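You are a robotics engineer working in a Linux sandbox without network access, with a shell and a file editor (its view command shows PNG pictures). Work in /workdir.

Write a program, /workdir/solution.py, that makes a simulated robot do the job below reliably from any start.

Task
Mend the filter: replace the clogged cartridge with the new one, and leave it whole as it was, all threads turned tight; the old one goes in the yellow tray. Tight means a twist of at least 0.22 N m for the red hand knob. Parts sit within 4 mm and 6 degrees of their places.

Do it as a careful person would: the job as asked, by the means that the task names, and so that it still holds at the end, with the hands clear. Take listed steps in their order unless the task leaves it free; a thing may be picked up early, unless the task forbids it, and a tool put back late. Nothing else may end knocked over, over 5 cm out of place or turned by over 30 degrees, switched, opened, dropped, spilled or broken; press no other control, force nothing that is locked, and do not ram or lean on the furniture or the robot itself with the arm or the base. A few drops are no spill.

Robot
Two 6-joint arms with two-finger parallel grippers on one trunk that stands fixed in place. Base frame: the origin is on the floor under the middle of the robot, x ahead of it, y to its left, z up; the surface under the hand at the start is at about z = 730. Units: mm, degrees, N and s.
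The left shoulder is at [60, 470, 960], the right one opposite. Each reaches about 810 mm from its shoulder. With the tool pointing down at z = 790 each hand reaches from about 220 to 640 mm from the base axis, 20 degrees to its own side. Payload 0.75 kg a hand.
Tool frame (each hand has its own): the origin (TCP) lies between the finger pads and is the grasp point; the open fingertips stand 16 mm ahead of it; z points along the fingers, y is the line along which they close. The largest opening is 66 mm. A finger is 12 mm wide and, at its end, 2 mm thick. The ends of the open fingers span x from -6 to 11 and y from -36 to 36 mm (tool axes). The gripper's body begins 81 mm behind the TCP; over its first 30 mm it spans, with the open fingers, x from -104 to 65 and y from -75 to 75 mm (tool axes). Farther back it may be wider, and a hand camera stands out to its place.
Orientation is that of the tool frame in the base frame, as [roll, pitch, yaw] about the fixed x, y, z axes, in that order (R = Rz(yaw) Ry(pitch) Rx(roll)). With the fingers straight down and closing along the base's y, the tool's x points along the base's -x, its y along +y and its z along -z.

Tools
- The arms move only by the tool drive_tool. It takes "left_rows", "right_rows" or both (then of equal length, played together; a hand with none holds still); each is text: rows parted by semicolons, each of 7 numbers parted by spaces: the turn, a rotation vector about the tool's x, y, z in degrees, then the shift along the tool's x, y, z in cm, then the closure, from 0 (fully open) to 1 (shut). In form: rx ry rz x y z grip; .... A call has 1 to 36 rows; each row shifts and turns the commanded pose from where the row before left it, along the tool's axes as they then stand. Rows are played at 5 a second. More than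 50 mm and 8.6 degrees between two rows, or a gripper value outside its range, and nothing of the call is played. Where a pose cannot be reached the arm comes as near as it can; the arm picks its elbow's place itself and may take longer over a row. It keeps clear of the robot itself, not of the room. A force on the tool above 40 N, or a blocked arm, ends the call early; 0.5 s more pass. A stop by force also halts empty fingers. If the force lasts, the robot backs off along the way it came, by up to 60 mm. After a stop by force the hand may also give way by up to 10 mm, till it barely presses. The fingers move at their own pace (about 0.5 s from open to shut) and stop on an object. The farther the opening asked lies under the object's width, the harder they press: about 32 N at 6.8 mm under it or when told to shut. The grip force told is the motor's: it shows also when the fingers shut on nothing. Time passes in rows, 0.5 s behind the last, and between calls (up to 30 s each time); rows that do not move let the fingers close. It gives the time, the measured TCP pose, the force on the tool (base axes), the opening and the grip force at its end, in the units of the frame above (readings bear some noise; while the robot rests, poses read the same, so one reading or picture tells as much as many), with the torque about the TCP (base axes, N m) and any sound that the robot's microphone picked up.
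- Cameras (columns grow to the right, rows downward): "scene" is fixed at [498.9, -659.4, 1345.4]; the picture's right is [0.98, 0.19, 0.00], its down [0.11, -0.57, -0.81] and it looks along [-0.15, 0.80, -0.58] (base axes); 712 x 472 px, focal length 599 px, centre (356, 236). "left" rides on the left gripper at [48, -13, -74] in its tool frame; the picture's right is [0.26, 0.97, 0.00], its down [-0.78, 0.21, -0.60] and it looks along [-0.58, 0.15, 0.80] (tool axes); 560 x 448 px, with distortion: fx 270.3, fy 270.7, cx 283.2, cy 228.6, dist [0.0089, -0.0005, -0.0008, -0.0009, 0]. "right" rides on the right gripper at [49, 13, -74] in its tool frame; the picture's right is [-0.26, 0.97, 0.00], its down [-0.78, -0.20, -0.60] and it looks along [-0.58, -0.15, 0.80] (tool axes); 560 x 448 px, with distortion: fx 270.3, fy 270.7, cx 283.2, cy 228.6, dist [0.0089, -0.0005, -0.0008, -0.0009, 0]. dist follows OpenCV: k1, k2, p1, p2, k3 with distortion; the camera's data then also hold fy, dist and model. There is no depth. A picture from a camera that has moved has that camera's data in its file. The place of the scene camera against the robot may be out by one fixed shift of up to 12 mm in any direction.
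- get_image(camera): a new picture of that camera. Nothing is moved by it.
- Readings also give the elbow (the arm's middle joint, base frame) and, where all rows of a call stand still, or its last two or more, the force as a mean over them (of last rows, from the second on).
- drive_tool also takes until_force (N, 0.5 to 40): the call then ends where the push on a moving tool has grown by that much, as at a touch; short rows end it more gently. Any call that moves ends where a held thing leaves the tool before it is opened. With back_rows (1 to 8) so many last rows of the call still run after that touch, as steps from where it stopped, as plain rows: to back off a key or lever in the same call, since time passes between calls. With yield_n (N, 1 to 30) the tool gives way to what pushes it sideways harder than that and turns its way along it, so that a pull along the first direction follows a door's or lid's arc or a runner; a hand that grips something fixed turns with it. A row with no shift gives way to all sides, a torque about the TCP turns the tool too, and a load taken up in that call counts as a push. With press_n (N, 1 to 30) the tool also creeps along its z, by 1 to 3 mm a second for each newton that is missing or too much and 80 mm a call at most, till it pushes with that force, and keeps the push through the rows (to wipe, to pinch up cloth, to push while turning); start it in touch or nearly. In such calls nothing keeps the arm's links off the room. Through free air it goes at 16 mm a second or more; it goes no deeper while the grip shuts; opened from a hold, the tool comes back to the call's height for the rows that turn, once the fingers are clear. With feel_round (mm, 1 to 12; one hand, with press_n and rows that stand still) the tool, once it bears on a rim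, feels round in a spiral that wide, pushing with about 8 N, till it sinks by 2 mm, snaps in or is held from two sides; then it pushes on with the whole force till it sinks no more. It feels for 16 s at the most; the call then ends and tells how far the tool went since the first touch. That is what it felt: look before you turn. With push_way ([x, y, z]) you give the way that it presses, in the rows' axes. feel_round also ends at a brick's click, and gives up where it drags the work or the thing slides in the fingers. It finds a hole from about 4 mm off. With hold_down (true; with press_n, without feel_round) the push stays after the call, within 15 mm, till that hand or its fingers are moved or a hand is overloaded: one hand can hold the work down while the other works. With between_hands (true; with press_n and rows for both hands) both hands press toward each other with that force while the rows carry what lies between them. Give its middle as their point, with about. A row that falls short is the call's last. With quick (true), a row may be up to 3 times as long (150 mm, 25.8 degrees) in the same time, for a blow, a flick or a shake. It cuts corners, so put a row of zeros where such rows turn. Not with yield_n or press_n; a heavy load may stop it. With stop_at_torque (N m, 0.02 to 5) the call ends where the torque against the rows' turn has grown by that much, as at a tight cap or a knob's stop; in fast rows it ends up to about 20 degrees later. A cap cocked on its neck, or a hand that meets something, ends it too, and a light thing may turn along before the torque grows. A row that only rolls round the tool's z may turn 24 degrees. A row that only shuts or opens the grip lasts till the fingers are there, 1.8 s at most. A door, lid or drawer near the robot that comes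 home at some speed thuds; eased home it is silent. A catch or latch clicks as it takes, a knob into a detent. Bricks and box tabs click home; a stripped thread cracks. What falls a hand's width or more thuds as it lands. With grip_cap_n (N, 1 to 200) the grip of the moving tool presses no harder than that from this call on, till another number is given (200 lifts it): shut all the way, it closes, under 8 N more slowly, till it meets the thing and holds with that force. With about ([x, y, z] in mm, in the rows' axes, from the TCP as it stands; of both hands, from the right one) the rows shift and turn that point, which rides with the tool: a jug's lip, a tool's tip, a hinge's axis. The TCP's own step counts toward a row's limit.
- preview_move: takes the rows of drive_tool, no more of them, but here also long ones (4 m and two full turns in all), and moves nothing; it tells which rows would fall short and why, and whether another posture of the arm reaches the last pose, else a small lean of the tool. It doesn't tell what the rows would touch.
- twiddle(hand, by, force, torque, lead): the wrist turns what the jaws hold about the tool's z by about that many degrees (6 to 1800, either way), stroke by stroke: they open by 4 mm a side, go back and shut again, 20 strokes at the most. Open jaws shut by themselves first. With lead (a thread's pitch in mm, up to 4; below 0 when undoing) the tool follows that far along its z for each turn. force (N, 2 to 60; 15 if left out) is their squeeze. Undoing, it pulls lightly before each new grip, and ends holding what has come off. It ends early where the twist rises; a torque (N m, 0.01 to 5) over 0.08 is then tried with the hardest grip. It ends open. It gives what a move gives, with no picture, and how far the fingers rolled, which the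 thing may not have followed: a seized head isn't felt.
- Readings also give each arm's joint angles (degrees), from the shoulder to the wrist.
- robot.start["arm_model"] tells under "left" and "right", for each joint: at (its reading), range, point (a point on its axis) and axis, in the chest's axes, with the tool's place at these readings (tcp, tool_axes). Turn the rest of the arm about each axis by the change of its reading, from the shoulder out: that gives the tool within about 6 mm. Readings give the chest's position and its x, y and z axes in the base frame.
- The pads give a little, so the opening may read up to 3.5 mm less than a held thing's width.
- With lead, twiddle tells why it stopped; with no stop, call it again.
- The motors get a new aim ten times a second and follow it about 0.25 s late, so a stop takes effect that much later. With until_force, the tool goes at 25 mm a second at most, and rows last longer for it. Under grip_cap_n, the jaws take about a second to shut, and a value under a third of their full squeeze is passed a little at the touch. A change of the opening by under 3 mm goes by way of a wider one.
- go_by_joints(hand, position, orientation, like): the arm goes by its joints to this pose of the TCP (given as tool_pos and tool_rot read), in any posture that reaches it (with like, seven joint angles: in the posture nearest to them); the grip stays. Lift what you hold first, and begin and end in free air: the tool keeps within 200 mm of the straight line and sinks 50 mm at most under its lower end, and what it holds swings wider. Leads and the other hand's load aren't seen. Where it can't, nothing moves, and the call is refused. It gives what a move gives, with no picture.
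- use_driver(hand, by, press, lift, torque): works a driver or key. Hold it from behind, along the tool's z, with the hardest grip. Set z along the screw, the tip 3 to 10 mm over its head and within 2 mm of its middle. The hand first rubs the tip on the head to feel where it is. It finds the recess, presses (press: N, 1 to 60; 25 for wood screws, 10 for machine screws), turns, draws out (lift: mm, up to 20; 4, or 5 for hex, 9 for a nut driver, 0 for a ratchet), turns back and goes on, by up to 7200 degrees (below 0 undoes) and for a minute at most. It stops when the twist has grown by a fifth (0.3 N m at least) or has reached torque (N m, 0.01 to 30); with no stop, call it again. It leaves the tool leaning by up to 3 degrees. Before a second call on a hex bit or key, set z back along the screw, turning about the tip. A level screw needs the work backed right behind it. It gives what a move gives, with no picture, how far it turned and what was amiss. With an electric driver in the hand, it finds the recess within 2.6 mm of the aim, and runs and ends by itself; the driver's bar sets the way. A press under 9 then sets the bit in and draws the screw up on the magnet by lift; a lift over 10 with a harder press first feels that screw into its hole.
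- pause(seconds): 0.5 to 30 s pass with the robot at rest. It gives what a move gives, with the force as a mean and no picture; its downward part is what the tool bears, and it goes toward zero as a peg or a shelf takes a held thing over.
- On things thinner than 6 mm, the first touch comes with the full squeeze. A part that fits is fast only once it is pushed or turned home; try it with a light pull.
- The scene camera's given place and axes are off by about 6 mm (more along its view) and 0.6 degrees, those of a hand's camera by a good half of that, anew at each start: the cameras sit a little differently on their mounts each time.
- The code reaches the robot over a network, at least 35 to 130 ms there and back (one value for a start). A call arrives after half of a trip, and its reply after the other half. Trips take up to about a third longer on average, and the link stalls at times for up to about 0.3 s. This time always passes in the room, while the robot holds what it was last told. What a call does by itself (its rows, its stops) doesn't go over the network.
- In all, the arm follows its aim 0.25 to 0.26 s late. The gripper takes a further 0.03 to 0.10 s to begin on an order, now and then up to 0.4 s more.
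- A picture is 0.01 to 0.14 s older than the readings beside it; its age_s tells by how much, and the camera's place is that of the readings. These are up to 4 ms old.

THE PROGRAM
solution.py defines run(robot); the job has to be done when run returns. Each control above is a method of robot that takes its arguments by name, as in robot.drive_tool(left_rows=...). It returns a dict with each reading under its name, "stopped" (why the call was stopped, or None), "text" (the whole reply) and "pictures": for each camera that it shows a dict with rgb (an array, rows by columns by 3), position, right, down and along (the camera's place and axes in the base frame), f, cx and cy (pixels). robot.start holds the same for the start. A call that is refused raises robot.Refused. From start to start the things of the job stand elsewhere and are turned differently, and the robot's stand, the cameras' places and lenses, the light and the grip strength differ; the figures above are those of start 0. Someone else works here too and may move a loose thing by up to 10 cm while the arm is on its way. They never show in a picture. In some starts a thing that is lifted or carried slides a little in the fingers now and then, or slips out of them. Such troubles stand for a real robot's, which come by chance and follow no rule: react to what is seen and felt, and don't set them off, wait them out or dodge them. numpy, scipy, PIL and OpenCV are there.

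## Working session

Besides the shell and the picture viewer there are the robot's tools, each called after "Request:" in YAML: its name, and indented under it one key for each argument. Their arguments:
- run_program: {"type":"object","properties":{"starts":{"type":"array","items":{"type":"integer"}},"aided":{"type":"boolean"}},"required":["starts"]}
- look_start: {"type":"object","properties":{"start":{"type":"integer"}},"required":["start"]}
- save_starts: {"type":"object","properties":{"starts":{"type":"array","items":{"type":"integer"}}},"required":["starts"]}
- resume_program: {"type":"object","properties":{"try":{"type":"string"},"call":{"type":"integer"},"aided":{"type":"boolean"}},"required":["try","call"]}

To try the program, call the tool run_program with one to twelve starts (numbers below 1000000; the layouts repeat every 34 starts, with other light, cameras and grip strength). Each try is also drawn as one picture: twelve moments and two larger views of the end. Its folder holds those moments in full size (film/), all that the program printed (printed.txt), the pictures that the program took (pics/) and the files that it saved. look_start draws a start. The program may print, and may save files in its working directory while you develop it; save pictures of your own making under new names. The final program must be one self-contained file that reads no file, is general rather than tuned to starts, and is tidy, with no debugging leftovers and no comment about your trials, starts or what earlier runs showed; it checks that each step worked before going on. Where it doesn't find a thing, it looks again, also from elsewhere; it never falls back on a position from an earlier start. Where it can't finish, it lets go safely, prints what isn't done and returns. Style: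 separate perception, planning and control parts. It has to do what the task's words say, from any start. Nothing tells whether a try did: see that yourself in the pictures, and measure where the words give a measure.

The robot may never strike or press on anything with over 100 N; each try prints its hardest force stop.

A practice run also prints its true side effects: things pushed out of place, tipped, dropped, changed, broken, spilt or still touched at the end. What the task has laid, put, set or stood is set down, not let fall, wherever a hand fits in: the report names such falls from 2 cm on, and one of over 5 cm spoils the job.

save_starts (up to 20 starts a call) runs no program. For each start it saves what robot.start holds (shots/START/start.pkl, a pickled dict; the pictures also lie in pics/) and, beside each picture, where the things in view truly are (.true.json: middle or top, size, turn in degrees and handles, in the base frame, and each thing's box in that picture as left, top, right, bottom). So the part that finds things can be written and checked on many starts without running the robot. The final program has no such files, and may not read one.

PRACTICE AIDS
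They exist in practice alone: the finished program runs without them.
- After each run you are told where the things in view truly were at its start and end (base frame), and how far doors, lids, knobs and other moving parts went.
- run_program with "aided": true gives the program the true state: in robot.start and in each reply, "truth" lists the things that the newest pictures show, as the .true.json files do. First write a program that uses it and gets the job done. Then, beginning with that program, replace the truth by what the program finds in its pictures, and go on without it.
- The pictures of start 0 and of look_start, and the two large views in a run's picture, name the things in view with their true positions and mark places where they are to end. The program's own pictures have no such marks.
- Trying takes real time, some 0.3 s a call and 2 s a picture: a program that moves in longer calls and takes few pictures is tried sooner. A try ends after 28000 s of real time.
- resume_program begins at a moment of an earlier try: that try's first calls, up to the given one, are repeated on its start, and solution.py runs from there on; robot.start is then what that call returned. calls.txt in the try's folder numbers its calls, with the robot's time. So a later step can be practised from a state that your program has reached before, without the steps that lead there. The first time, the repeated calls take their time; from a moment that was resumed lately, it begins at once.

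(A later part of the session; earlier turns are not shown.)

```bash
cd /workdir; cat src/c_models.py src/d_scene.py
```

```text
# ======================================================================================
# Perception: what the things look like
# ======================================================================================

BENCH_Z, BOARD_Z = 730.0, 742.0
BENCH_EDGE_X, WALL_X = -209.0, 225.3
BOARD = (-124.0, 104.0, 314.0)          # the green mat: near x, far x, half length
LABEL = (-121.5, -107.0, 75.0)          # the white label, likewise
PLATE = (55.0, 60.0, 10.0)              # the pot's foot plate: half widths, height
FULL_OPENING = 66.0

# dent: the depth between five lobes. bevel: by how much a smaller top face is narrower and higher.
Drum = namedtuple("Drum", "radius low high colour dent bevel", defaults=(0.0, None))


def drum_rings(drum, count=60):
    """Points round each of a drum's rims, the lowest rim first."""
    angle = np.linspace(0, 2 * np.pi, count, endpoint=False)
    radius = drum.radius - drum.dent * (1 - np.cos(5 * angle)) / 2
    ring = radius[:, None] * np.column_stack([np.cos(angle), np.sin(angle), 0 * angle])
    rings = [ring + drum.low * EZ, ring + drum.high * EZ]
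    if drum.bevel:
        rings.append(ring * (1 - drum.bevel[0] / drum.radius) + (drum.high + drum.bevel[1]) * EZ)
    return rings


def drum_edges(drum, eye):
    """A drum's outline as seen from the eye."""
    rings = drum_rings(drum)
    tangents = unit(np.roll(rings[0], -1, 0) - np.roll(rings[0], 1, 0))
    outward = np.cross(tangents, EZ)
    slopes = [outward, *(unit(upper - lower) for lower, upper in zip(rings, rings[1:])), -outward]
    edges = Edges()
    for ring, below, above in zip(rings, slopes, slopes[1:]):
        below_shows, above_shows = ((np.cross(tangents, slope) * (eye - ring)).sum(1) > 0 for slope in (below, above))
        rim = Edges(ring, tangents, np.where(above_shows[:, None], above, -below), drum.colour, None)
        edges += rim[below_shows != above_shows]
    if not drum.dent and drum.high - drum.low > 8 and norm(eye[:2]) > drum.radius:
        for side in (-1, 1):
            out = level(bearing(eye) + side * np.degrees(np.arccos(drum.radius / norm(eye[:2]))))
            foot = drum.radius * out
            edges += line_edge(foot + (drum.low + 1) * EZ, foot + (drum.high - 1) * EZ, -out, drum.colour, None, 6)
    return edges


def stack_edges(drums, eye):
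    """The outlines of a stack of drums, without what the drums hide of each other."""
    edges = Edges()
    for drum in drums:
        if drum.colour:
            own = drum_edges(drum, eye)
            for other in drums:
                if other is not drum:
                    own = own[~behind_cylinder(own.points, eye, other.low * EZ, other.radius, other.high - other.low)]
            edges += own
    return edges


def board_edges(eye):
    """The edges of the fixed things: the mat, its label and the foot of the wall."""
    near, far, end = BOARD
    z = BOARD_Z
    edges = line_edge((far, -end, z), (far, end, z), -EX, "board", "wood", 90)
    edges += line_edge((WALL_X, -450, BENCH_Z), (WALL_X, 450, BENCH_Z), -EX, "wood", "wall", 70)
    edges += line_edge((BENCH_EDGE_X, -400, BENCH_Z), (BENCH_EDGE_X, 400, BENCH_Z), EX, "wood", None, 60)
    for x, inward in zip(LABEL[:2], (EX, -EX)):
        edges += line_edge((x, -LABEL[2], z), (x, LABEL[2], z), inward, "label", "board", 25)
    for side in (-1, 1):
        edges += line_edge((near, side * 85, z), (near, side * end, z), EX, "board", "wood", 35)
        edges += line_edge((near, side * end, z), (far, side * end, z), -side * EY, "board", "wood", 40)
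        y = side * LABEL[2]
        edges += line_edge((LABEL[0] + 2, y, z), (LABEL[1] - 2, y, z), -side * EY, "label", "board", 6)
    return edges[~behind_cylinder(edges.points, eye, vec(0, 0, 750), 51, 108)]


def pot_edges(eye):
    """The edges of the pot's foot plate, in the pot's frame."""
    edges = Edges()
    for side in (-1, 1):
        for out, across, reach, half in ((side * EX, EY, *PLATE[:2]), (side * EY, EX, *PLATE[1::-1])):
            middle = out * reach + EZ * (2 if eye @ out > reach else PLATE[2])
            edges += line_edge(middle - (half - 4) * across, middle + (half - 4) * across, -out, "pot", "board", 26)
    return edges[~behind_cylinder(edges.points, eye, 8 * EZ, 51, 108)]


def finger_corners(side, opening, back):
    """Where a finger's two long outline edges are, this far back from its tip, in the tool frame."""
    y, z = opening / 2, 14.95 - back
    return (vec(-0.74 - 0.350 * back, side * (y - 0.08 + 0.095 * back), z),
            vec(8.83 + 0.211 * back, side * (y + 2.47 + 0.402 * back), z))


def finger_edges(eye):
    """The outline of the open fingers in the hand's camera."""
    edges = Edges()
    for side in (-1, 1):
        far, near = zip(*(finger_corners(side, FULL_OPENING, back) for back in (3, 30, 50)))
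        edges += line_edge((0.3, side * 33, 14.95), (7.8, side * 33, 14.95), -EZ, "black", None, 10)
        edges += line_edge(far[0], far[2], EX, "black", None, 22)
        edges += line_edge(near[0], near[1], -EX, "black", None, 20)
    return edges


# ======================================================================================
# Perception: where the things are
# ======================================================================================

STUD_TOP, NIPPLE_Z = 142.0, 33.0        # above the pot's foot
POT_BODY = (50.0, 63.0)                 # radius, height
NIPPLE_END = 69.0                       # from the pot's axis, along y
TRAY = (85.0, 60.0, 30.0)               # half widths, height
TRAY_Y, TRAY_FLOOR = 245.0, 746.0


class Trouble(Exception):
    """A step did not work."""


class Part:
    """A round part. Its frame has the origin in the middle of its foot and z along its axis.

    bulk: cylinders on its foot that hold it, each as radius and height, the widest first.
    seat: the foot's height above the pot's foot when it is fitted. bore: the height at which
    it meets the stud's tip. grip: the height of the grasp point. lean: how the fingers lean on
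    it. rests: the ways in which it can lie, each as its tilt and the height of its origin.
    """

    def __init__(self, name, drums, bulk, seat=0, bore=0, grip=0, lean=0, rests=(), reversible=False):
        self.name, self.drums, self.rests, self.reversible = name, drums, rests, reversible
        self.seat, self.bore, self.grip, self.lean = seat, bore, grip, lean
        self.bulk, self.radius, self.height = bulk, bulk[0][0], bulk[-1][1]
        self.head = drums[-1]
        self.step = 36 if self.head.dent else 0         # the turn from one even grasp on its lobes to the next
        self.pose = None
        self.fitted = False

    def edges(self, eye):
        return stack_edges(self.drums, eye)

    def hull(self):
        return np.vstack([ring for drum in self.drums for ring in drum_rings(drum, 20)])

    @property
    def upright(self):
        return angle_between(self.pose.axis, EZ) < 15

    @property
    def middle(self):
        return self.pose(self.height / 2 * EZ)


def make_cartridge(name):
    drums = [Drum(27, 0, 4.5, "cap"), Drum(25, 4.5, 80.5, None), Drum(27, 80.5, 85, "cap")]
    return Part(name, drums, [(27, 85)], seat=20, grip=71, lean=-12, rests=[(0, 0), (90, 26.5)], reversible=True)


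def make_hood():
    drums = [Drum(20, 57.7, 77, "neck")]
    return Part("hood", drums, [(49, 40), (40, 52), (30, 57), (20, 77)], seat=54, bore=57, grip=76, lean=-12, rests=[(0, 0), (90, 48)])


def make_knob():
    drums = [Drum(8, 0.3, 9, "brass"), Drum(20.1, 10, 21, "knob", 3.25, (3, 3))]
    return Part("knob", drums, [(20, 24)], seat=131, grip=20, rests=[(0, 0), (45, 5.7), (90, 16.5), (180, 24)])


def make_nipple():
    return Part("nipple", [Drum(6.5, 0, 19, "brass")], [(7, 19)], grip=16)


def stud_edges(eye):
    """The outline of the stud's tip against the hood's neck, in the hood's frame."""
    edges = drum_edges(Drum(4, 78, 87, "steel", 0, (1, 1)), eye)
    return Edges(edges.points, edges.tangents, edges.inward, "steel", "neck")[edges.points[:, 2] > 78.5]


def likeness(tones, colour, tolerance=0.2):
    return np.exp(-0.5 * (norm(tones - TONES[colour]) / tolerance) ** 2)


def on_board(points, margin=0.0):
    x, y = points[..., 0], points[..., 1]
    return (x > BOARD[0] + margin) & (x < BOARD[1] - margin) & (abs(y) < BOARD[2] - margin)


def in_tray(points, tray, margin=0.0):
    return (abs(tray.inverse()(points)[..., :2]) < np.array(TRAY[:2]) - margin).all(-1)


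def locate_kit(pictures):
    """The kit's origin in the base frame, roughly: where the colours of mat, bench and tray fit best."""
    names = ("board", "wood", "tray", "wall")
    points = np.column_stack([grid((200, 25), (400, 25)), np.full(17 * 33, BOARD_Z)])
    points = points[(norm(points[:, :2]) > 100) & (points[:, 0] > -180)]
    expected = np.where(in_tray(points, Pose(TRAY_Y * EY)), 2, np.where(on_board(points), 0, 1))
    points = np.vstack([points, [(WALL_X, y, BENCH_Z + 40) for y in range(-400, 401, 25)]])
    expected = np.r_[expected, np.full(33, 3)]
    origins = np.column_stack([grid((200, 10), (350, 10)) + (450, 0), np.zeros(41 * 71)])
    total = np.zeros(len(origins))
    for picture in pictures:
        alike = np.array([likeness(picture.tones, name) for name in names])
        kinds = np.where(alike.max(0) > 0.3, alike.argmax(0), -1)
        at = picture.project(origins[:, None] + points)
        shown = picture.shows(at)
        index = np.where(shown[..., None], at, 0).astype(int)
        kind = kinds[index[..., 1], index[..., 0]]
        total += (np.where(kind == expected, np.where(expected == 1, 0.5, 1), -1) * (kind >= 0) * shown).sum(1)
    return origins[total.argmax()]


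class Scene:
    """What is known of the things on the bench, in the kit frame."""

    def __init__(self):
        self.pot = Pose(BOARD_Z * EZ)
        self.tray = Pose(vec(0, TRAY_Y, BOARD_Z))
        self.stud_play = np.zeros(3)        # from the fitted hood's axis to the stud's
        self.stand = None                   # the upper front edge of the robot's own base plate
        self.old, self.new = make_cartridge("old cartridge"), make_cartridge("new cartridge")
        self.hood, self.knob = make_hood(), make_knob()
        self.parts = [self.old, self.new, self.hood, self.knob]
        for part in (self.old, self.hood, self.knob):
            part.pose, part.fitted = self.on_stud(part.seat), True

    def on_stud(self, height):
        return Pose(self.pot.p + height * EZ)

    def over_stud(self, pose):
        return norm((pose.p - self.pot.p)[:2]) < 20

    def rise(self, part, pose=None):
        """How far a part on the stud is above its seat."""
        return (pose or part.pose).p[2] - self.pot.p[2] - part.seat

    def move_pot(self, pose):
        for part in self.parts:
            if part.fitted:
                part.pose = part.pose.shifted(pose.p - self.pot.p)
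        self.pot = pose

    def floor(self, points):
        """The height of what a thing stands on there."""
        return np.where(in_tray(points, self.tray), TRAY_FLOOR, np.where(on_board(points), BOARD_Z, BENCH_Z))

    def track(self, picture, part, pose):
        """Looks for a resting part close to this pose; gives its pose and the Match."""
        upright = angle_between(pose.axis, EZ) < 15
        spins = range(-36, 36, 12) if part.head.dent else [0]
        if upright:
            pose = Pose(pose.p, turn_onto(pose.axis, EZ) @ pose.R)

        def model(eye):
            edges = part.edges(eye)
            return edges[~behind_cylinder(pose(edges.points), picture.camera.p, self.pot.p, *POT_BODY)]

        covariance = spread(0.2, 0.2, 10, 6, 6, 3 if part.fitted else 1) if upright else spread(6, 6, 10, 6, 6, 4)
        guesses = [pose.spun(spin).shifted((*step, 0)) for spin in spins for step in grid((6, 2), (6, 2))]
        estimate, match = fit_pose(picture, model, picture.camera.inverse().__matmul__, covariance, guesses, 8, 3)
        return estimate.pose, match

    def blob_poses(self, picture, part):
        """Poses in which the part could rest so that its head shows as one of the picture's coloured patches."""
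        mask = ((likeness(picture.tones, part.head.colour, 0.24) > 0.5) & (picture.covered == 0)).astype(np.uint8)
        for other in self.parts:
            if other is not part and other.pose is not None and other.head.colour == part.head.colour:
                cv2.fillConvexPoly(mask, picture.hull((picture.camera.inverse() @ other.pose)(other.hull())), 0)
        mask = cv2.morphologyEx(mask, cv2.MORPH_OPEN, np.ones((3, 3), np.uint8))
        _, _, stats, centres = cv2.connectedComponentsWithStats(mask)
        largest = [k for k in np.argsort(-stats[:, 4])[:7] if k and stats[k, 4] > 50]
        head = (part.head.low + part.head.high) / 2 * EZ
        to_camera = picture.camera.inverse()
        for centre, (tilt, height) in ((centres[k], rest) for k in largest for rest in part.rests):
            groups = []
            for heading in range(0, 360, 15) if tilt % 180 else [0]:
                R = turn(heading * EZ) @ turn(tilt * EY)
                rise = height + (R @ head)[2]
                floor = self.floor(picture.on_level([centre], BOARD_Z + rise)[0])
                spot = picture.on_level([centre], floor + rise)[0]
                if BENCH_EDGE_X < spot[0] < WALL_X and abs(spot[1]) < 480 and norm(spot[:2] - self.pot.p[:2]) > 50:
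                    groups.append([Pose(spot - R @ head + (*step, 0), R) for step in grid((12, 4), (12, 4))])
            rates = [rate_guesses(picture, part.edges, [to_camera @ pose for pose in group], 3) for group in groups]
            for k in np.argsort([-rate.max() for rate in rates])[:2]:
                yield groups[k][rates[k].argmax()]

    def find(self, picture, part):
        """Looks for a part where it was, then anywhere in the picture; notes its pose and tells whether it was found."""
        guesses = [part.pose] if part.pose else []
        if part.pose and self.over_stud(part.pose):
            guesses.append(self.on_stud(part.seat))
        for guess in guesses:
            pose, match = self.track(picture, part, guess)
            if match.count >= 22 and match.share > 0.6:
                part.pose, part.fitted = pose, self.over_stud(pose)
                return True
        others = [other.middle for other in self.parts if other is not part and other.pose]
        found = [self.track(picture, part, guess) for guess in self.blob_poses(picture, part)]
        found = [(match.count * match.share, pose) for pose, match in found if match.count >= 30 and match.share > 0.6
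                 and all(norm(pose(part.height / 2 * EZ) - other) > 35 for other in others)]
        if found:
            part.pose, part.fitted = max(found, key=lambda entry: entry[0])[1], False
        return bool(found)

    def find_stud(self, picture):
        """Where the stud's foot seems to be from this camera: by the fitted hood if it shows, else by the pot."""
        if self.hood.fitted:
            neck, match = self.track(picture, self.hood, self.hood.pose)
            if match.count >= 22 and match.share > 0.7:
                place = picture.camera.inverse().__matmul__
                stud, match = fit_pose(picture, stud_edges, place, spread(.01, .01, .01, 1, 1, .1), [neck], 3)
                if match.count >= 25 and norm(stud.pose.p - neck.p) < 1.5:
                    self.stud_play = stud.pose.p - neck.p
                return Pose((*(neck.p + self.stud_play)[:2], BOARD_Z))
        return self.on_stud(0)

    def find_pot(self, picture):
        """Looks for the pot's plate near its last place, then farther off; tells whether it was found."""
        place = picture.camera.inverse().__matmul__
        for reach, step, yaws in ((12, 2, (6, 3)), (108, 6, (30, 6))):
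            guesses = [self.pot.spun(yaw).shifted((x, y, 0)) for x, y, yaw in grid((reach, step), (reach, step), yaws)]
            pot, match = fit_pose(picture, pot_edges, place, spread(.01, .01, 5, 6, 6, .01), guesses, 8)
            if match.count >= 25 and match.share > 0.6:
                self.move_pot(pot.pose)
                return True
        return False

    def find_tray(self, picture):
        """Lays the tray's outline over the yellow in the picture; tells whether enough of it shows."""
        cell = 6
        spots = np.column_stack([grid((240, cell), (300, cell)) + (0, 200), np.full(81 * 101, BOARD_Z + TRAY[2] / 2)])
        seen = picture.camera.inverse()(spots).reshape(81, 101, 3)
        at = picture.pixels(seen)
        yellow = likeness(sample(picture.tones, at), "tray", 0.3) > 0.4
        votes = (np.where(yellow, 1, -1) * picture.shows(at) * (seen[..., 2] > 15)).astype(np.float32).ravel()
        present = votes[in_tray(spots, self.tray)].sum()
        best = present + 0.15 * abs(present), self.tray
        window = np.column_stack([grid((108, cell), (108, cell)), np.zeros(37 * 37)])
        for yaw in range(-90, 90, 6):
            outline = in_tray(window, Pose().spun(yaw)).reshape(37, 37).astype(np.float32)
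            score = cv2.filter2D(votes.reshape(81, 101), -1, outline, borderType=cv2.BORDER_CONSTANT).ravel()
            if score.max() > best[0]:
                best = score.max(), Pose((*spots[score.argmax(), :2], BOARD_Z)).spun(yaw)
        shows = best[0] * cell ** 2 > 0.4 * 4 * TRAY[0] * TRAY[1]
        if shows:
            self.tray = best[1]
        return shows


class HandCamera:
    """A hand's camera: measures how it sits on the hand, where the hand is and how a part sits in the fingers."""

    def __init__(self, mount):
        self.told_mount = self.mount = mount
        self.finger_count = 0
        self.gain = np.ones(3)

    def prepare(self, data, opening):
        """The picture with its colours evened out and the fingers left out."""
        picture = Picture(data, self.gain)
        if opening > FULL_OPENING - 0.5 and self.finger_count < 100:
            guesses = [self.told_mount.shifted(step) for step in grid((8, 2), (6, 2), (8, 2))]
            estimate, match = fit_pose(picture, finger_edges, Pose.inverse, spread(.25, .25, .25, 5, 5, 5), guesses, 18, 5)
            if match.count > max(self.finger_count, 60):
                self.mount, self.finger_count = estimate.pose, match.count
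        for side in (-1, 1):
            corners = [*finger_corners(side, opening, 0), *finger_corners(side, opening, 62), finger_corners(side, opening, 78)[0]]
            picture.cover(self.mount.inverse()(corners))
        return picture

    def measure_hold(self, picture, part, hold):
        """The held part's pose in the tool frame, or None; leaves the part out of the picture."""
        pivot = Pose(part.grip * EZ)
        to_camera, grasp = self.mount.inverse(), hold @ pivot
        covariance = spread(1, 3, 10, 3, 1.5, 3)

        def place(pose):
            return to_camera @ pose @ pivot.inverse()

        spins = range(-36, 36, 12) if part.head.dent else [0]
        for guesses in ([grasp], [grasp.spun(spin).nudged(vec(0, tilt, 0, x, 0, z))
                                  for spin in spins for tilt, x, z in grid((20, 5), (8, 2), (12, 3))]):
            estimate, match = fit_pose(picture, part.edges, place, covariance, guesses, 12, 5)
            if match.count >= 20 and match.share > 0.6:
                picture.cover(place(estimate.pose)(part.hull()))
                return estimate.pose @ pivot.inverse()
        picture.cover(place(grasp)(part.hull()))
        return None

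    def locate(self, picture, tool, pot):
        """Refines the estimates of the tool and the pot; gives them and the Matches of board and pot."""
        def to_camera(pose, *_):
            return (pose @ self.mount).inverse()

        def all_edges(eye):
            return board_edges(eye) + pot_edges(pot.pose.inverse()(eye)).placed(pot.pose)

        doubt = np.sqrt(np.diag(tool.covariance)[:3].max() + np.diag(tool.covariance)[3:].max() / 25)
        if doubt > 0.8:
            axes, span = (tool.pose @ self.mount).R, min(3 * doubt, 12)
            guesses = [tool.pose.nudged(np.r_[axes @ step, 0, 0, 0]) for step in grid((span, 1), (span, 1), (min(span, 6), 2))]
            tool = Estimate(guesses[rate_guesses(picture, all_edges, [to_camera(g) for g in guesses]).argmax()], tool.covariance)
        views = [(board_edges, to_camera), (pot_edges, lambda hand, pose: to_camera(hand) @ pose)]
        return fit_poses(picture, [tool, pot], views, 18 if doubt > 3 else 12 if doubt > 0.8 else 8)

    def balance(self, picture):
        """Sets the colour gain by the green mat."""
        at = picture.project(np.column_stack([grid((90, 15), (300, 20)), np.full(13 * 31, BOARD_Z)]))
        at = at[picture.shows(at)][None]
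        if at.size:
            colours = sample(picture.rgb, at)[0][likeness(sample(picture.tones, at)[0], "board") > 0.4]
            if len(colours) > 40:
                self.gain = self.gain * (np.array(COLOURS["board"]) / np.median(colours, axis=0)) ** 0.7
```

```bash
cd /workdir; cat src/e_plan.py src/f_control.py
```

```text
# ======================================================================================
# Planning: grasps, free places and routes
# ======================================================================================

WRIST_LENGTH = 200.0                    # from the wrist's centre to the grasp point
EASY_REACH, FULL_REACH = 555.0, 598.0   # from the shoulder to the wrist's centre
EASY_ROLL, FULL_ROLL = 158.0, 171.0     # of the last joint, either way
OVER_STUD = STUD_TOP + 14               # a part's foot at this height is clear of the stud
UPSIDE_DOWN = np.diag([-1.0, 1.0, -1.0])

Plan = namedtuple("Plan", "cost pose hold")     # a tool pose, and the part's pose in the tool frame


def hand_points(opening):
    """Points on the outside of the hand, in the tool frame."""
    points = []
    for side in (-1, 1):
        for back in range(0, 91, 15):
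            far, near = finger_corners(side, opening, back)
            points += [far, near, (far[0], near[1], far[2]), (near[0], far[1], far[2])]
    points += [(x, y, z) for x in np.linspace(-104, 65, 7) for y in np.linspace(-75, 75, 7) for z in (-81, -115)]
    points += [(x, y, -62) for x in (35, 65) for y in (-30, 0, 30)]
    points += [50 * level(angle) - back * EZ for angle in range(0, 360, 45) for back in (150, 200, 245)]
    return np.array(points, float)


OPEN_HAND = hand_points(FULL_OPENING)


def outline_points(part):
    ring = np.array([level(angle) for angle in range(0, 360, 30)] + [np.zeros(3)])
    return np.vstack([radius * ring + z * EZ for radius, height in part.bulk for z in (0, height / 2, height)])


def clearance(scene, points, without=None):
    """The least distance from the points to the wall, the bench and the things on it."""
    nipples = scene.pot @ Pose((0, NIPPLE_END, NIPPLE_Z), turn(90 * EX))
    drums = [(scene.pot, 82, PLATE[2]), (scene.pot, *POT_BODY), (scene.pot, 5, STUD_TOP), (nipples, 9, 2 * NIPPLE_END)]
    drums += [(part.pose, *size) for part in scene.parts if part is not without and part.pose is not None for size in part.bulk]
    gaps = [WALL_X - points[..., 0], points[..., 2] - scene.floor(points) + 3, (points - scene.stand)[..., ::2].max(-1)]
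    for pose, radius, height in drums:
        local = pose.inverse()(points)
        gaps.append(np.maximum(norm(local[..., :2]) - radius, abs(local[..., 2] - height / 2) - height / 2))
    local = scene.tray.inverse()(points)
    gaps.append(np.maximum(abs((abs(local[..., :2]) - TRAY[:2]).max(-1) + 2) - 2, local[..., 2] - TRAY[2]))
    return float(np.min(gaps))


def hold_for(part, lean):
    """How an upright part sits in a tool that leans by this much toward where its camera faces."""
    return Pose(part.grip * EZ, turn(-lean * EY) @ UPSIDE_DOWN).inverse()


def hover_height(part, upright=True):
    """How far above its grasp the fingertips are well over a part."""
    return 30 + (part.height - part.grip if upright else part.radius)


def raised(pose, height):
    """The tool pose moved up in the plane between its fingers."""
    closing = pose.R[:, 1]
    return pose.shifted(height * unit(EZ - closing[2] * closing))


def aligned(pose, hold, place, step=0):
    """The tool pose, turned least from this one, at which a part with this hold is at the place.

    The part's spin about its axis is free, or free by multiples of `step`.
    """
    R = turn_onto(pose.R @ hold.axis, place.axis) @ pose.R
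    if step:
        R = turn(place.axis * wrapped(rotvec(place.R @ (R @ hold.R).T) @ place.axis, step)) @ R
    return Pose(place.p - R @ hold.p, R)


def wrist_distance(arm, pose):
    """How far the wrist's centre is from the shoulder, truly or as read, whichever is more."""
    return max(norm(p.p - WRIST_LENGTH * p.axis - arm.kinematics.shoulder) for p in (arm.kit @ pose, arm.as_read(pose)))


def cheapest(plans):
    return min(filter(None, plans), key=lambda plan: plan.cost, default=None)


def plan_reach(scene, arm, part, place, hold, rise, step=10):
    """The easiest tool pose with a part, held like this, at the place and `rise` above it; or None.

    The part may be spun about its axis by multiples of `step`.
    """
    rated = []
    for spin in range(0, 360, step):
        pose = place.spun(spin) @ hold.inverse()
        reach = max(wrist_distance(arm, pose), wrist_distance(arm, raised(pose, rise)))
        if reach < FULL_REACH and pose.axis[2] < -0.2:
            room = clearance(scene, pose(OPEN_HAND), part)
            if room > 6:
                rated.append(Plan(0.02 * reach + max(0, reach - EASY_REACH) + 3 * max(0, 25 - room), pose, hold))
    best = None
    for plan in sorted(rated, key=lambda entry: entry.cost):
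        if best and plan.cost > best.cost:
            break
        q, miss = arm.solve(plan.pose)
        inside = (abs(q - arm.kinematics.limits.T) > 7).all() and abs(q[ROLL]) < EASY_ROLL
        if miss < 1 and inside and q[WRIST] > 15 and abs(q[FOREARM]) < 100:
            extra = 0.015 * abs(q[ROLL] - arm.joints[ROLL]) + max(0, 35 - q[WRIST])
            best = cheapest([best, plan._replace(cost=plan.cost + extra)])
    return best


def plan_grasp(scene, arm, part):
    """The grasp on an upright part with which it can be fitted, or None."""
    if not part.upright:
        return None
    rise = max(hover_height(part), (OVER_STUD - part.seat) * part.fitted)
    return plan_reach(scene, arm, part, part.pose, hold_for(part, part.lean), rise, part.step or 10)


def plan_any_grasp(scene, arm, part):
    """A grasp with which a loose part can at least be stood upright elsewhere, or None."""
    plans = [plan_grasp(scene, arm, part)]
    if part.upright:
        options = [(part.pose, lean, part.step or 10, part.lean - lean) for lean in (-25, -40)]
    else:
        across = unit(np.cross(EZ, part.pose.axis))
        place = Pose(part.pose.p, np.column_stack([np.cross(across, part.pose.axis), across, part.pose.axis]))
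        ends = [place, place @ Pose(part.height * EZ, UPSIDE_DOWN)][:1 + part.reversible]
        options = [(end, lean, 10, abs(abs(lean) - 40)) for end in ends for lean in (-70, -60, -50, -40, -30, 40, 50, 60)]
    for place, lean, step, extra in options:
        plan = plan_reach(scene, arm, part, place, hold_for(part, lean), hover_height(part, part.upright), step)
        plans.append(plan and plan._replace(cost=plan.cost + extra))
    return cheapest(plans)


def plan_pot_grasp(scene, arm, nipple):
    """A grasp on one of the pot's nipples, or None."""
    places = [scene.pot @ Pose((0, side * POT_BODY[0], NIPPLE_Z), turn(-90 * side * EX)) for side in (-1, 1)]
    return cheapest(plan_reach(scene, arm, nipple, place, hold_for(nipple, lean), 50, 90)
                    for place in places for lean in (-50, -45, -40))


def free_spot(scene, part, users, spared=()):
    """The best free place for a part.

    users: the arms that have to reach it, each with its hold. spared: other parts, each with a place kept for it.
    """
    spots = np.column_stack([grid((110, 10), (300, 10)) - (10, 0), np.full(23 * 61, BOARD_Z)])
    spots = spots[on_board(spots, min(part.radius, 30) + 4)]
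    strip_x = (BENCH_EDGE_X + 10 + BOARD[0]) / 2
    if part.radius < BOARD[0] - strip_x - 8:
        spots = np.vstack([spots, [(strip_x, y, BENCH_Z) for y in range(-300, 301, 10)]])
    room = [norm(np.maximum(abs(pose.inverse()(spots)[:, :2]) - half, 0))
            for pose, half in ((scene.pot, (PLATE[0], NIPPLE_END)), (scene.tray, TRAY[:2]))]
    for other in scene.parts:
        if other is not part and other.pose is not None and not other.fitted:
            room.append(norm(spots[:, :2] - other.middle[:2]) - (other.radius if other.upright else other.height / 1.7) - 10)
    room += [norm(spots - place.p) - other.radius - 10 for other, place in spared]
    room = np.min(room, axis=0) - part.radius
    distance = np.array([norm((arm.kit(spots) - arm.kinematics.shoulder)[:, :2]) for arm, _ in users])
    cost = 2 * np.maximum(0, 30 - room) + 0.05 * norm(spots - scene.pot.p) + 60 * ~on_board(spots)
    cost += 0.5 * np.maximum(0, distance.max(0) - 540) + np.maximum(0, 330 - distance.min(0))
    best = None
    for k in [k for k in np.argsort(cost) if room[k] > 6 and distance[:, k].max() < 640][:150]:
        if best and cost[k] > best.cost - 11:
            break
        plans = [plan_reach(scene, arm, part, Pose(spots[k]), hold, hover_height(part), 20) for arm, hold in users]
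        if all(plans):
            best = cheapest([best, Plan(cost[k] + max(plan.cost for plan in plans), Pose(spots[k]), None)])
    if best is None:
        raise Trouble(f"there is no free place for the {part.name}")
    return best.pose


def within_reach(arm, pose):
    """The pose, drawn in toward the shoulder as far as needed."""
    inward = unit((arm.kinematics.shoulder - arm.kit(pose.p)) * (1, 1, 0))
    for _ in range(3):
        pose = pose.shifted(inward * max(0, wrist_distance(arm, pose) - FULL_REACH + 4))
    return pose


def route(scene, arm, goal):
    """Joint angles that lead to the goal, over everything in the way and no higher than needed."""
    points = hand_points(arm.width)
    if arm.part:
        points = np.vstack([points, arm.hold(outline_points(arm.part))])
    start, end = arm.pose, arm.solve(goal)[0]
    needed = min(20, *(clearance(scene, pose(points), arm.part) - 3 for pose in (start, goal)))
    best = None
    for height in [0, *np.arange(max(start.p[2], goal.p[2]), 1130, 20)]:
        corners = [arm.joints]
        for pose, seed in ((start, arm.joints), (goal, end)):
            if height > pose.p[2]:
                corners.append(arm.solve(within_reach(arm, pose.shifted((height - pose.p[2]) * EZ)), seed)[0])
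        path = joint_path(arm, corners + [end])
        room = clearance(scene, np.array([arm.as_true(arm.kinematics.forward(q))(points) for q in path]), arm.part)
        if room >= needed:
            return path
        if best is None or room > best[0]:
            best = room, path
    if best[0] < min(needed, 5) - 3:
        raise Trouble("there is no free way for the arm")
    return best[1]


def eased(count):
    """The shares of a way that is gone in about `count` rows, slowly at both ends."""
    pace = np.ones(count) if count < 2 else np.r_[0.4, np.ones(count - 1), 0.45, 0.2]
    return np.cumsum(pace) / pace.sum()


def joint_path(arm, corners, speed=36):
    path = []
    for a, b in zip(corners, corners[1:]):
        J = arm.kinematics.velocities((a + b) / 2)[1]
        count = int(max(norm(J[3:] @ (b - a)) / speed, norm(J[:3] @ (b - a)) / 7.5)) + 1
        path += [a + share * (b - a) for share in eased(count)]
    return path


def straight_path(arm, goal, speed):
    """Joint angles along the straight line to a pose, `speed` mm a row."""
    start, path, q = arm.pose, [], arm.joints
    twist = start.twist_to(goal)
    for share in eased(int(max(norm(twist[3:]) / speed, norm(twist[:3]) / 6)) + 1):
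        q = arm.solve(start.nudged(twist * share), q)[0]
        path.append(q)
    return path


def with_roll(arm, pose, roll):
    """The tool pose spun so that the last joint stands at this angle."""
    return pose.spun(arm.solve(pose)[0][ROLL] - roll)


# ======================================================================================
# Control: one arm
# ======================================================================================

JOINT_SAG = vec(0, -0.9, 0.2, 0, -0.2, 0)             # how far a joint at rest trails its aim
JOINT_SLACK = vec(0.1, 1.05, 0.36, 0.1, 0.17, 0.15)   # how much farther when it has to move
GRIP_FORCE = 32


class Slipped(Trouble):
    """The held part has left the fingers."""


class Arm:
    """Moves one hand to poses in the kit frame.

    The motors' readings are off by a slowly changing turn and shift, which each picture of
    the hand's camera measures anew. Sag and friction are learnt and made up joint by joint.
    """

    def __init__(self, robot, side, scene):
        self.robot, self.side, self.scene = robot, side, scene
        self.kinematics = Kinematics(robot.start, side)
        self.place_kit(Pose())
        self.sag, self.slack = JOINT_SAG.copy(), JOINT_SLACK.copy()
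        self.closure = 0.0
        self.part = self.hold = None
        self._take(robot.start)
        self.aim = self.looked_from = self.joints
        self.camera = HandCamera(self.read.inverse() @ Picture(robot.start["pictures"][side]).told)

    def place_kit(self, kit):
        """Takes the kit frame to be roughly at this pose in the base frame."""
        self.kit, self.error, self.error_covariance = kit, np.zeros(6), spread(3, 3, 3, 15, 15, 5)

    def _take(self, reply):
        def reading(name):
            return np.array(reply[f"{self.side}_{name}"], float)

        self.read = Pose(reading("tool_pos"), Rotation.from_euler("xyz", reading("tool_rot"), degrees=True).as_matrix())
        self.joints, _ = self.kinematics.inverse(self.read, reading("joint angles")[self.kinematics.joints])
        self.width, self.force, self.torque = float(reading("width")), reading("force"), reading("torque")

    def as_true(self, read):
        return (self.kit.inverse() @ read).nudged(self.error)

    def as_read(self, pose):
        return self.kit @ pose.nudged(-self.error)

    @property
    def pose(self):
        """The tool's true pose in the kit frame."""
        return self.as_true(self.read)

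    @property
    def held_pose(self):
        return self.pose @ self.hold

    @property
    def twist(self):
        """The torque that the held thing sets against being screwed in."""
        return float(-self.torque @ self.read.axis)

    def solve(self, pose, seed=None):
        """The joint angles for a pose and their miss; given a seed, the last joint stays on its side."""
        q, miss = self.kinematics.inverse(self.as_read(pose), self.joints if seed is None else seed)
        if seed is not None:
            q[ROLL] = seed[ROLL] + wrapped(q[ROLL] - seed[ROLL])
        q[ROLL] = np.clip(q[ROLL], -FULL_ROLL, FULL_ROLL)
        return q, miss

    def _play(self, steps, **options):
        """Plays rows, each a turn and a shift in mm along the tool's axes; tells whether they all ran."""
        for first in range(0, len(steps), 36):
            rows = "; ".join(" ".join(f"{value:.4f}" for value in (*step[:3], *(step[3:] / 10), self.closure))
                             for step in steps[first:first + 36])
            reply = self.robot.drive_tool(**{f"{self.side}_rows": rows}, **options)
            self._take(reply)
            if reply["stopped"]:
                self.aim = self.joints
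            elif "out of reach" in reply["text"]:
                self.aim = self.joints + self.sag
            if self.part and self.width < 2 * self.part.head.radius - 12:
                part, self.part = self.part, None
                part.pose = self.pose @ self.hold
                raise Slipped(f"the {part.name} slipped out of the fingers")
            if reply["stopped"]:
                return False
        return True

    def _steps(self, aims):
        """The rows that lead through the joint aims."""
        steps = []
        for aim in aims:
            a, b = self.kinematics.forward(self.aim), self.kinematics.forward(aim)
            twist = a.twist_to(b)
            count = int(max(norm(twist[3:]) / 48, norm(twist[:3]) / 8.4)) + 1
            poses = [a.nudged(twist * k / count) for k in range(count + 1)]
            steps += [np.r_[rotvec(c.R.T @ d.R), c.R.T @ (d.p - c.p)] for c, d in zip(poses, poses[1:])]
            self.aim = aim
        return steps

    def follow(self, path, free=True, **options):
        """Drives through a list of joint angles. A free move ends with the joints eased off."""
        start, reached, way, aims = self.joints, self.joints, np.zeros(6), []
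        for q in path:
            moves = abs(q - reached) > 0.04
            way, reached = np.where(moves, np.sign(q - reached), way), np.where(moves, q, reached)
            aims.append(np.where(way != 0, reached + self.sag + way * self.slack, self.aim))
        aims += [aims[-1]] * 2 + [aims[-1] - way * self.slack] * free
        done = self._play(self._steps(aims), **options)
        if done and free:
            miss, far = (self.joints - reached) * abs(way), abs(reached - start) > 3
            self.sag = self.sag - np.where(far, 0.7, 0.45) * miss
            change = -np.where(far, 0.1, 0.2) * way * np.clip(miss, -0.6, 0.6)
            self.slack = np.clip(self.slack + change, 0.3 * JOINT_SLACK, 2.5 * JOINT_SLACK)
        return done

    def ease_off(self):
        """Ends any push or pull."""
        self._play(self._steps([self.joints + self.sag]))

    def travel(self, goal):
        if not self.follow(route(self.scene, self, goal)):
            raise Trouble("the arm was stopped on its way")

    def move(self, goal, speed=20, **options):
        return self.follow(straight_path(self, goal, speed), **options)

    def settle(self, goal, point=(0, 0, 0), across=0.8, height=2.5):
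        """Closes in on a nearby pose; the last millimetres of a point of the tool are left to the wrist."""
        for _ in range(6):
            off, q = goal(point) - self.pose(point), self.joints.copy()
            if norm(off[:2]) > 3 or abs(off[2]) > height or norm(self.pose.twist_to(goal)[:3]) > 1.2:
                q = self.solve(goal, q)[0]
            elif norm(off[:2]) > across:
                q[FOREARM:ROLL] += np.linalg.solve(self.kinematics.velocities(q, point)[1][3:5, FOREARM:ROLL], off[:2])
            else:
                break
            self.follow([q])

    def drag(self, shift):
        """Moves a heavy thing that is held; the aim goes ahead as far as its friction needs."""
        goal, lead = self.pose.shifted(shift), np.zeros(3)
        for _ in range(5):
            if not self.move(goal.shifted(lead), 5, free=False):
                break
            left = (goal.p - self.pose.p) @ unit(shift)
            if left < 1:
                break
            lead += unit(shift) * min(left, 8)
        self.ease_off()

    def lifted(self, height, q=None):
        """The joint angles with the hand lifted by the shoulder alone, which keeps its aim best."""
        q = (self.joints if q is None else q).copy()
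        q[SHOULDER] += height / self.kinematics.velocities(q)[1][5, SHOULDER]
        return q

    def above(self, goal, height):
        return self.as_true(self.kinematics.forward(self.lifted(height, self.solve(goal, self.joints)[0])))

    def lift(self, height, **options):
        count = int(abs(height) / 4) + 1
        return self.follow([self.lifted(height * (k + 1) / count) for k in range(count)], **options)

    def roll_to(self, angle, speed=23, **options):
        """Turns the last joint alone, `speed` degrees a row."""
        way = angle - self.aim[ROLL]
        count = int(abs(way) / speed) + 1
        sense = self.kinematics.axes[ROLL] @ self.kinematics.tool.axis
        self.aim = np.r_[self.aim[:ROLL], angle]
        return self._play([vec(0, 0, np.sign(sense) * way / count, 0, 0, 0)] * count + [np.zeros(6)], **options)

    def open(self, width=FULL_OPENING):
        if self.part:
            self.part.pose = self.held_pose
        self.part, self.closure = None, 1 - width / FULL_OPENING
        if abs(self.width - width) > 1:
            self._play([np.zeros(6)] * 2)

    def grip(self, part):
        """Shuts the fingers on a part that lies between them; tells whether they met it."""
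        self.closure = 1.0
        self._play([np.zeros(6)] * 3, grip_cap_n=GRIP_FORCE)
        if abs(self.width + 1 + part.head.dent - 2 * part.head.radius) > 5:
            return False
        self.part, self.hold = part, self.pose.inverse() @ part.pose
        grasp = self.hold(part.grip * EZ)
        upright = turn_onto(self.hold.axis, unit(self.hold.axis * (1, 0, 1))) @ self.hold.R
        self.hold = Pose(grasp * (1, 0, 1), upright) @ Pose(-part.grip * EZ)
        return True

    def look(self, data=None):
        """Takes a picture, and corrects by it the poses of the hand, the pot and the held part."""
        picture = self.camera.prepare(data or self.robot.get_image(camera=self.side)["pictures"][self.side], self.width)
        if self.part:
            self.hold = self.camera.measure_hold(picture, self.part, self.hold) or self.hold
        drift = norm((self.joints - self.looked_from)[:ROLL]) / 20 + abs(self.joints - self.looked_from)[ROLL] / 400
        covariance = self.error_covariance + spread(*[0.06 + 0.4 * drift] * 3, *[0.2 + 1.2 * drift] * 3)
        pot = Estimate(self.scene.pot, spread(0.01, 0.01, 1.5, 0.8, 0.8, 0.01))
        (tool, pot), (board, plate) = self.camera.locate(picture, Estimate(self.pose, covariance), pot)
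        picture.located = board.count + plate.count >= 28 and board.share > 0.35
        picture.board, picture.plate = board, plate
        if picture.located:
            self.error = (self.kit.inverse() @ self.read).twist_to(tool.pose)
            self.error_covariance, self.looked_from = tool.covariance, self.joints
            if plate.count >= 12:
                self.scene.move_pot(pot.pose)
        picture.camera = self.pose @ self.camera.mount
        if picture.located:
            self.camera.balance(picture)
        return picture
```

```bash
cd /workdir; cat src/g_job.py
```

```text
# ======================================================================================
# Control: the job
# ======================================================================================

STAND_EDGE = vec(185, 0, 860)           # the upper front edge of the robot's base plate, base frame
PARKING = vec(300, 420, 1030)           # of the left hand, base frame
KNOB_REACH = 568.0                      # the stud's largest level distance from the shoulder
THREAD_LENGTH, LEAD_IN = 8.0, 3.0
TIGHT = 0.35
STROKE_START, STROKE_END = 150.0, 165.0
SEEK = [np.zeros(3)] * 2 + [level(angle) for angle in (0, 120, 240, 60, 180, 300)]


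class Job:
    """The steps of the repair. The near arm works at the pot; the other one passes cartridges on."""

    def __init__(self, robot):
        self.robot, self.scene = robot, Scene()
        self.arms = [Arm(robot, side, self.scene) for side in ("left", "right")]
        self.near, self.parked = None, []
        self.handled = None                 # the part that was last reached for
        self.pot_home = None

    # ---- looking ---------------------------------------------------------------------

    def find_kit(self):
        data = self.robot.start["pictures"]
        for shift in (vec(-30, 0, 30), vec(0, 40, 0), vec(0, -80, 0)):
            pictures = self.locate_hands(data)
            if all(picture.located for picture in pictures):
                break
            for arm in self.arms:
                arm.move(arm.pose.shifted(shift))
            data = {name: self.robot.get_image(camera=name)["pictures"][name] for name in ("left", "right", "scene")}
        else:
            raise Trouble("the kit's board is not to be seen")
        origin = self.arms[0].kit.p - np.mean([arm.error[3:] for arm in self.arms], axis=0) * (1, 1, 0)
        for arm in self.arms:
            arm.kit, arm.error = Pose(origin), arm.error + np.r_[0, 0, 0, origin - arm.kit.p]
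        self.scene.stand, self.pot_home = STAND_EDGE - origin, self.scene.pot.p
        self.near = min(self.arms, key=lambda arm: norm(self.to_shoulder(arm)) + 20 * (arm.side == "left"))
        self.scene.find_tray(pictures[0])
        if not self.scene.find(pictures[1], self.scene.new):
            self.search(self.scene.new)

    def locate_hands(self, data):
        pictures = [arm.camera.prepare(data[arm.side], arm.width) for arm in self.arms]
        origin = locate_kit(pictures + [Picture(data["scene"])])
        for arm in self.arms:
            arm.place_kit(Pose(origin))
        return [arm.look(data[arm.side]) for arm in self.arms]

    def to_shoulder(self, arm):
        """The level way from the stud to the arm's shoulder."""
        return (arm.kinematics.shoulder - arm.kit(self.scene.pot.p)) * (1, 1, 0)

    def survey(self, y):
        """Pictures of the bench from above, first of the part around this y."""
        views = [(arm, arm.kit.inverse()(vec(330, sign * side_y, 1020)), heading)
                 for arm, sign in zip(self.arms, (1, -1)) for side_y, heading in ((120, 0), (220, 25), (300, -25))]
        for arm, place, heading in sorted(views, key=lambda view: abs(view[1][1] - y)):
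            if not arm.part:
                self.use(arm)
                arm.travel(Pose(place, turn(heading * EZ) @ UPSIDE_DOWN))
                picture = arm.look()
                if picture.located:
                    yield picture

    def search(self, part):
        for picture in self.survey(part.pose.p[1] if part.pose else -200):
            if part.fitted:
                self.scene.find_pot(picture)
            if self.scene.find(picture, part):
                return
        raise Trouble(f"the {part.name} is not to be seen")

    # ---- handling --------------------------------------------------------------------

    def park(self, arm):
        if arm not in self.parked:
            place = arm.kit.inverse()(PARKING * (1, 1 if arm.side == "left" else -1, 1))
            arm.travel(with_roll(arm, Pose(place, UPSIDE_DOWN), arm.joints[ROLL]))
            self.parked.append(arm)

    def use(self, arm):
        """Clears the bench for this arm."""
        self.park(self.arms[arm is self.arms[0]])
        self.parked = [other for other in self.parked if other is not arm]

    def pick(self, arm, part, plan):
        """Grips a part; tells whether it was still where the plan has it."""
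        self.use(arm)
        self.handled = part
        arm.open()
        expected = part.pose = plan.pose @ plan.hold
        arm.travel(raised(plan.pose, hover_height(part, part.upright)))
        if not self.scene.find(arm.look(), part):
            self.search(part)
            return False
        if norm(part.pose.p - expected.p) > 15 or angle_between(part.pose.axis, expected.axis) > 15:
            return False
        arm.move(aligned(plan.pose, plan.hold, part.pose, part.step), 12)
        self.scene.find(arm.look(), part)
        self.close_on(arm, part, plan.hold)
        return True

    def close_on(self, arm, part, hold):
        goal = aligned(arm.pose, hold, part.pose, part.step)
        if norm(goal.p - arm.pose.p) > 12:
            raise Trouble(f"the fingers did not get round the {part.name}")
        arm.settle(goal, across=1.5 if part.fitted else 2)
        if not arm.grip(part):
            raise Trouble(f"the fingers missed the {part.name}")

    def hover(self, arm, place):
        """Brings the held part over a place; gives the picture from there."""
        plan = plan_reach(self.scene, arm, arm.part, place, arm.hold, hover_height(arm.part))
        if plan is None:
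            raise Trouble(f"the place for the {arm.part.name} is out of reach")
        arm.travel(raised(plan.pose, hover_height(arm.part)))
        return arm.look()

    def set_down(self, arm, place):
        """Stands the part that hovers over a place on it; gives the picture after letting go."""
        part = arm.part
        arm.move(aligned(arm.pose, arm.hold, place).shifted(-5 * EZ), 9, free=False)
        if arm.held_pose.p[2] > place.p[2] + 3:
            arm.lift(-min(arm.held_pose.p[2] - place.p[2] + 4, 10), free=False)
        if arm.held_pose.p[2] > place.p[2] + 10:
            raise Trouble(f"something is in the way of the {part.name}")
        self.release(arm)
        part.pose = Pose((*part.pose.p[:2], place.p[2]), part.pose.R)
        picture = arm.look()
        if not self.scene.find(picture, part) or not part.upright:
            raise Trouble(f"the {part.name} does not stand where it was put")
        return picture

    def stand_aside(self, arm, takers=(), spared=()):
        """Stands the held part on a free place, from which the takers can grasp it too."""
        part = arm.part
        users = [(arm, arm.hold)] + [(taker, hold_for(part, part.lean)) for taker in takers]
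        place = free_spot(self.scene, part, users, spared)
        self.hover(arm, place)
        self.set_down(arm, place)

    def release(self, arm):
        """Opens the fingers and lifts them off the part."""
        height = hover_height(arm.part) + 3 if arm.part else 40
        arm.open()
        arm.move(within_reach(arm, raised(arm.pose, height)))

    def lift_off(self, arm):
        """Lifts the held part clear of what it stands on, or of the stud."""
        part, on_stud = arm.part, self.scene.over_stud(arm.held_pose)
        height = self.scene.on_stud(OVER_STUD).p[2] - arm.held_pose.p[2] if on_stud else 30
        goal = arm.pose.shifted(max(height, 0) * EZ)
        arm.move(goal, 14, free=not on_stud)
        if arm.pose.p[2] < goal.p[2] - 8:
            arm.move(goal.shifted(8 * EZ))
        if arm.pose.p[2] < goal.p[2] - 10:
            raise Trouble(f"the {part.name} does not come up")
        part.fitted = False

    def pass_on(self, part, taker):
        """Stands a loose part upright where the taker can grasp it."""
        arm = next((arm for arm in self.arms if arm.part is part), None)
        if arm is None:
            plans = {arm: plan_any_grasp(self.scene, arm, part) for arm in self.arms}
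            if not any(plans.values()):
                raise Trouble(f"the {part.name} is out of reach")
            arm = min(filter(plans.get, self.arms), key=lambda arm: plans[arm].cost)
            if not self.pick(arm, part, plans[arm]):
                return
            self.lift_off(arm)
        self.stand_aside(arm, [taker])

    def fetch(self, part, arm):
        """Ends with the part lifted in this arm's fingers, held so that it can be fitted."""
        for _ in range(6):
            if arm.part is part and angle_between(arm.hold.axis, hold_for(part, part.lean).axis) < 12:
                return
            plan = None if any(other.part is part for other in self.arms) else plan_grasp(self.scene, arm, part)
            if plan is None and part.fitted:
                raise Trouble(f"the {part.name} is out of reach")
            if plan is None:
                self.pass_on(part, arm)
            elif self.pick(arm, part, plan):
                if part.fitted and part is self.scene.knob:
                    self.unscrew(arm)
                self.lift_off(arm)
        raise Trouble(f"the {part.name} could not be picked up")

    def slide_pot(self, goal, tolerance):
        """Slides the pot on its mat, by one of its nipples."""
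        scene, nipple = self.scene, make_nipple()
        for _ in range(3):
            if norm(goal - scene.pot.p) < tolerance:
                return
            plans = {arm: plan_pot_grasp(scene, arm, nipple) for arm in self.arms}
            if not any(plans.values()):
                raise Trouble("the pot's nipples are out of reach")
            arm = min(filter(plans.get, self.arms), key=lambda arm: plans[arm].cost)
            grasp, hold = scene.pot.inverse() @ plans[arm].pose, plans[arm].hold
            self.use(arm)
            arm.travel(raised(scene.pot @ grasp, 50))
            arm.look()
            arm.move(scene.pot @ grasp, 10)
            arm.look()
            nipple.pose = scene.pot @ grasp @ hold
            self.close_on(arm, nipple, hold)
            before = arm.pose
            arm.drag(goal - scene.pot.p)
            scene.move_pot(scene.pot.shifted((arm.pose.p - before.p) * (1, 1, 0)))
            self.release(arm)
            scene.find_pot(arm.look())
        if norm(goal - scene.pot.p) > 2 * tolerance:
            raise Trouble("the pot does not slide to its place")

    # ---- the stud --------------------------------------------------------------------

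    def bring_over_stud(self, arm):
        part, scene = arm.part, self.scene
        plan = plan_reach(scene, arm, part, scene.on_stud(part.seat), arm.hold, OVER_STUD - part.seat)
        if plan is None:
            raise Trouble("the stud is out of reach")
        pose = with_roll(arm, plan.pose, STROKE_END) if part is scene.knob else plan.pose
        arm.travel(aligned(pose, arm.hold, scene.on_stud(OVER_STUD)))
        arm.look()

    def thread_on(self, arm, offset, across):
        """Lowers the held part on the stud's tip, aiming off by `offset`; gives how far it has sunk over it."""
        part, scene = arm.part, self.scene
        entry = (STUD_TOP - part.bore) * EZ

        def ready(stud):
            return arm.above(aligned(arm.pose, arm.hold, stud.shifted(entry + offset)), 5)

        if abs(arm.held_pose.p[2] - BOARD_Z - entry[2] - 5) > 3:
            arm.move(ready(scene.on_stud(0)), 12)
        arm.settle(ready(scene.find_stud(arm.look())), arm.hold(part.bore * EZ), across)
        arm.lift(BOARD_Z + entry[2] - 8 - arm.held_pose.p[2], free=False)
        return BOARD_Z + entry[2] - arm.held_pose.p[2]

    def draw_off(self, arm):
        """Lifts the held part just over the stud's tip."""
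        arm.lift(BOARD_Z + STUD_TOP - arm.part.bore + 5 - arm.held_pose.p[2])

    def fit(self, part):
        """Puts the cartridge or the hood over the stud and down on its seat."""
        arm, scene = self.near, self.scene
        if part.fitted and abs(scene.rise(part)) < 3:
            return
        self.fetch(part, arm)
        self.bring_over_stud(arm)
        for offset in SEEK:
            if self.thread_on(arm, 3 * offset, 1.2) > 3.5:
                break
            self.draw_off(arm)
        else:
            raise Trouble(f"the {part.name} does not go over the stud")
        for lean in (0, 2, -2):
            seat = scene.on_stud(part.seat - 4)
            arm.move(aligned(arm.pose, arm.hold, Pose(seat.p, turn(lean * arm.pose.R[:, 1]))), 10, free=False)
            if scene.rise(part, arm.held_pose) < 4:
                break
            arm.lift(10)
            arm.look()
        else:
            raise Trouble(f"the {part.name} does not go down on its seat")
        part.fitted = True
        self.release(arm)
        picture = arm.look()
        if not scene.find(picture, part) or not part.fitted or abs(scene.rise(part)) > 3:
            raise Trouble(f"the {part.name} does not sit right")
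        scene.find_stud(picture)

    # ---- the knob's thread -----------------------------------------------------------

    def regrip(self, arm, roll):
        """Lets go of the knob on its stud, turns the hand to about this roll and grips again."""
        knob = self.scene.knob
        hold = hold_for(knob, 0)
        arm.open(52)
        arm.roll_to(arm.solve(aligned(with_roll(arm, arm.pose, roll), hold, knob.pose, knob.step))[0][ROLL])
        if not self.scene.find(arm.look(), knob) or not knob.fitted:
            raise Trouble("the knob is not to be seen on its stud")
        self.close_on(arm, knob, hold)

    def comes_free(self, arm):
        """Pulls lightly at the knob."""
        before = arm.pose.p[2]
        arm.lift(5, free=False)
        if arm.pose.p[2] - before > 2.5:
            return True
        arm.ease_off()
        return False

    def unscrew(self, arm):
        for _ in range(14):
            if arm.joints[ROLL] > 0:
                self.regrip(arm, -STROKE_START)
            rise = self.scene.rise(self.scene.knob)
            arm.roll_to(STROKE_END)
            if rise > THREAD_LENGTH / 2 and self.comes_free(arm):
                return
        raise Trouble("the knob does not come off")

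    def start_thread(self, arm):
        """Sets the held knob on the stud and gives it its first turn."""
        self.bring_over_stud(arm)
        least = 0
        for offset in SEEK:
            sunk = self.thread_on(arm, 1.8 * offset, 0.7)
            least = min(least, sunk)
            if least + 1.3 < sunk < LEAD_IN + 2.5:
                arm.roll_to(-STROKE_END)
                if not self.comes_free(arm):
                    arm.part.fitted = True
                    return
            self.draw_off(arm)
            arm.roll_to(STROKE_END)
        self.lift_off(arm)
        self.stand_aside(arm)
        raise Trouble("the knob does not take the thread")

    # ---- the steps -------------------------------------------------------------------

    def bring_pot_in_reach(self):
        way = self.to_shoulder(self.near)
        if norm(way) > KNOB_REACH:
            shift = way[1] - np.sign(way[1]) * np.sqrt(max((KNOB_REACH - 2) ** 2 - way[0] ** 2, 0))
            self.slide_pot(self.scene.pot.p + shift * EY, 5)

    def spare_places(self, part):
        """The places that have to stay free when this part is put aside."""
        scene, spared = self.scene, []
        if part is not scene.old and (self.near is not self.arms[0] or not plan_grasp(scene, self.near, scene.new)):
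            users = [(arm, hold_for(scene.old, scene.old.lean)) for arm in self.arms]
            spared.append((scene.old, free_spot(scene, scene.old, users)))
        if part is scene.knob:
            spared.append((scene.hood, free_spot(scene, scene.hood, [(self.near, hold_for(scene.hood, scene.hood.lean))], spared)))
        return spared

    def take_off(self, part, takers=()):
        if part.fitted or self.near.part is part:
            self.fetch(part, self.near)
            self.stand_aside(self.near, takers, self.spare_places(part))

    def discard_old(self):
        old, scene, left = self.scene.old, self.scene, self.arms[0]
        if self.near is not left:
            self.take_off(old, [left])
        if left.part is old or not in_tray(old.middle, scene.tray, 15):
            self.fetch(old, left)
            for _ in range(3):
                place = Pose((*scene.tray.p[:2], TRAY_FLOOR))
                scene.find_tray(self.hover(left, place))
                if in_tray(place.p, scene.tray, old.radius + 15):
                    break
            scene.find_tray(self.set_down(left, place))
        if not in_tray(old.middle, scene.tray, 15):
            raise Trouble("the old cartridge is not in the tray")

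    def screw_on_knob(self):
        arm, scene, knob = self.near, self.scene, self.scene.knob
        if not knob.fitted:
            self.fetch(knob, arm)
            self.start_thread(arm)

    def steps(self):
        scene = self.scene
        return [
            ("find the kit", self.find_kit),
            ("bring the pot in reach", self.bring_pot_in_reach),
            ("take off the knob", lambda: self.take_off(scene.knob)),
            ("take off the hood", lambda: self.take_off(scene.hood)),
            ("put the old cartridge in the tray", self.discard_old),
            ("fit the new cartridge", lambda: self.fit(scene.new)),
            ("fit the hood", lambda: self.fit(scene.hood)),
            ("screw on the knob", self.screw_on_knob),
        ]


def run(robot):
    for name, step in Job(robot).steps():
        step()
```

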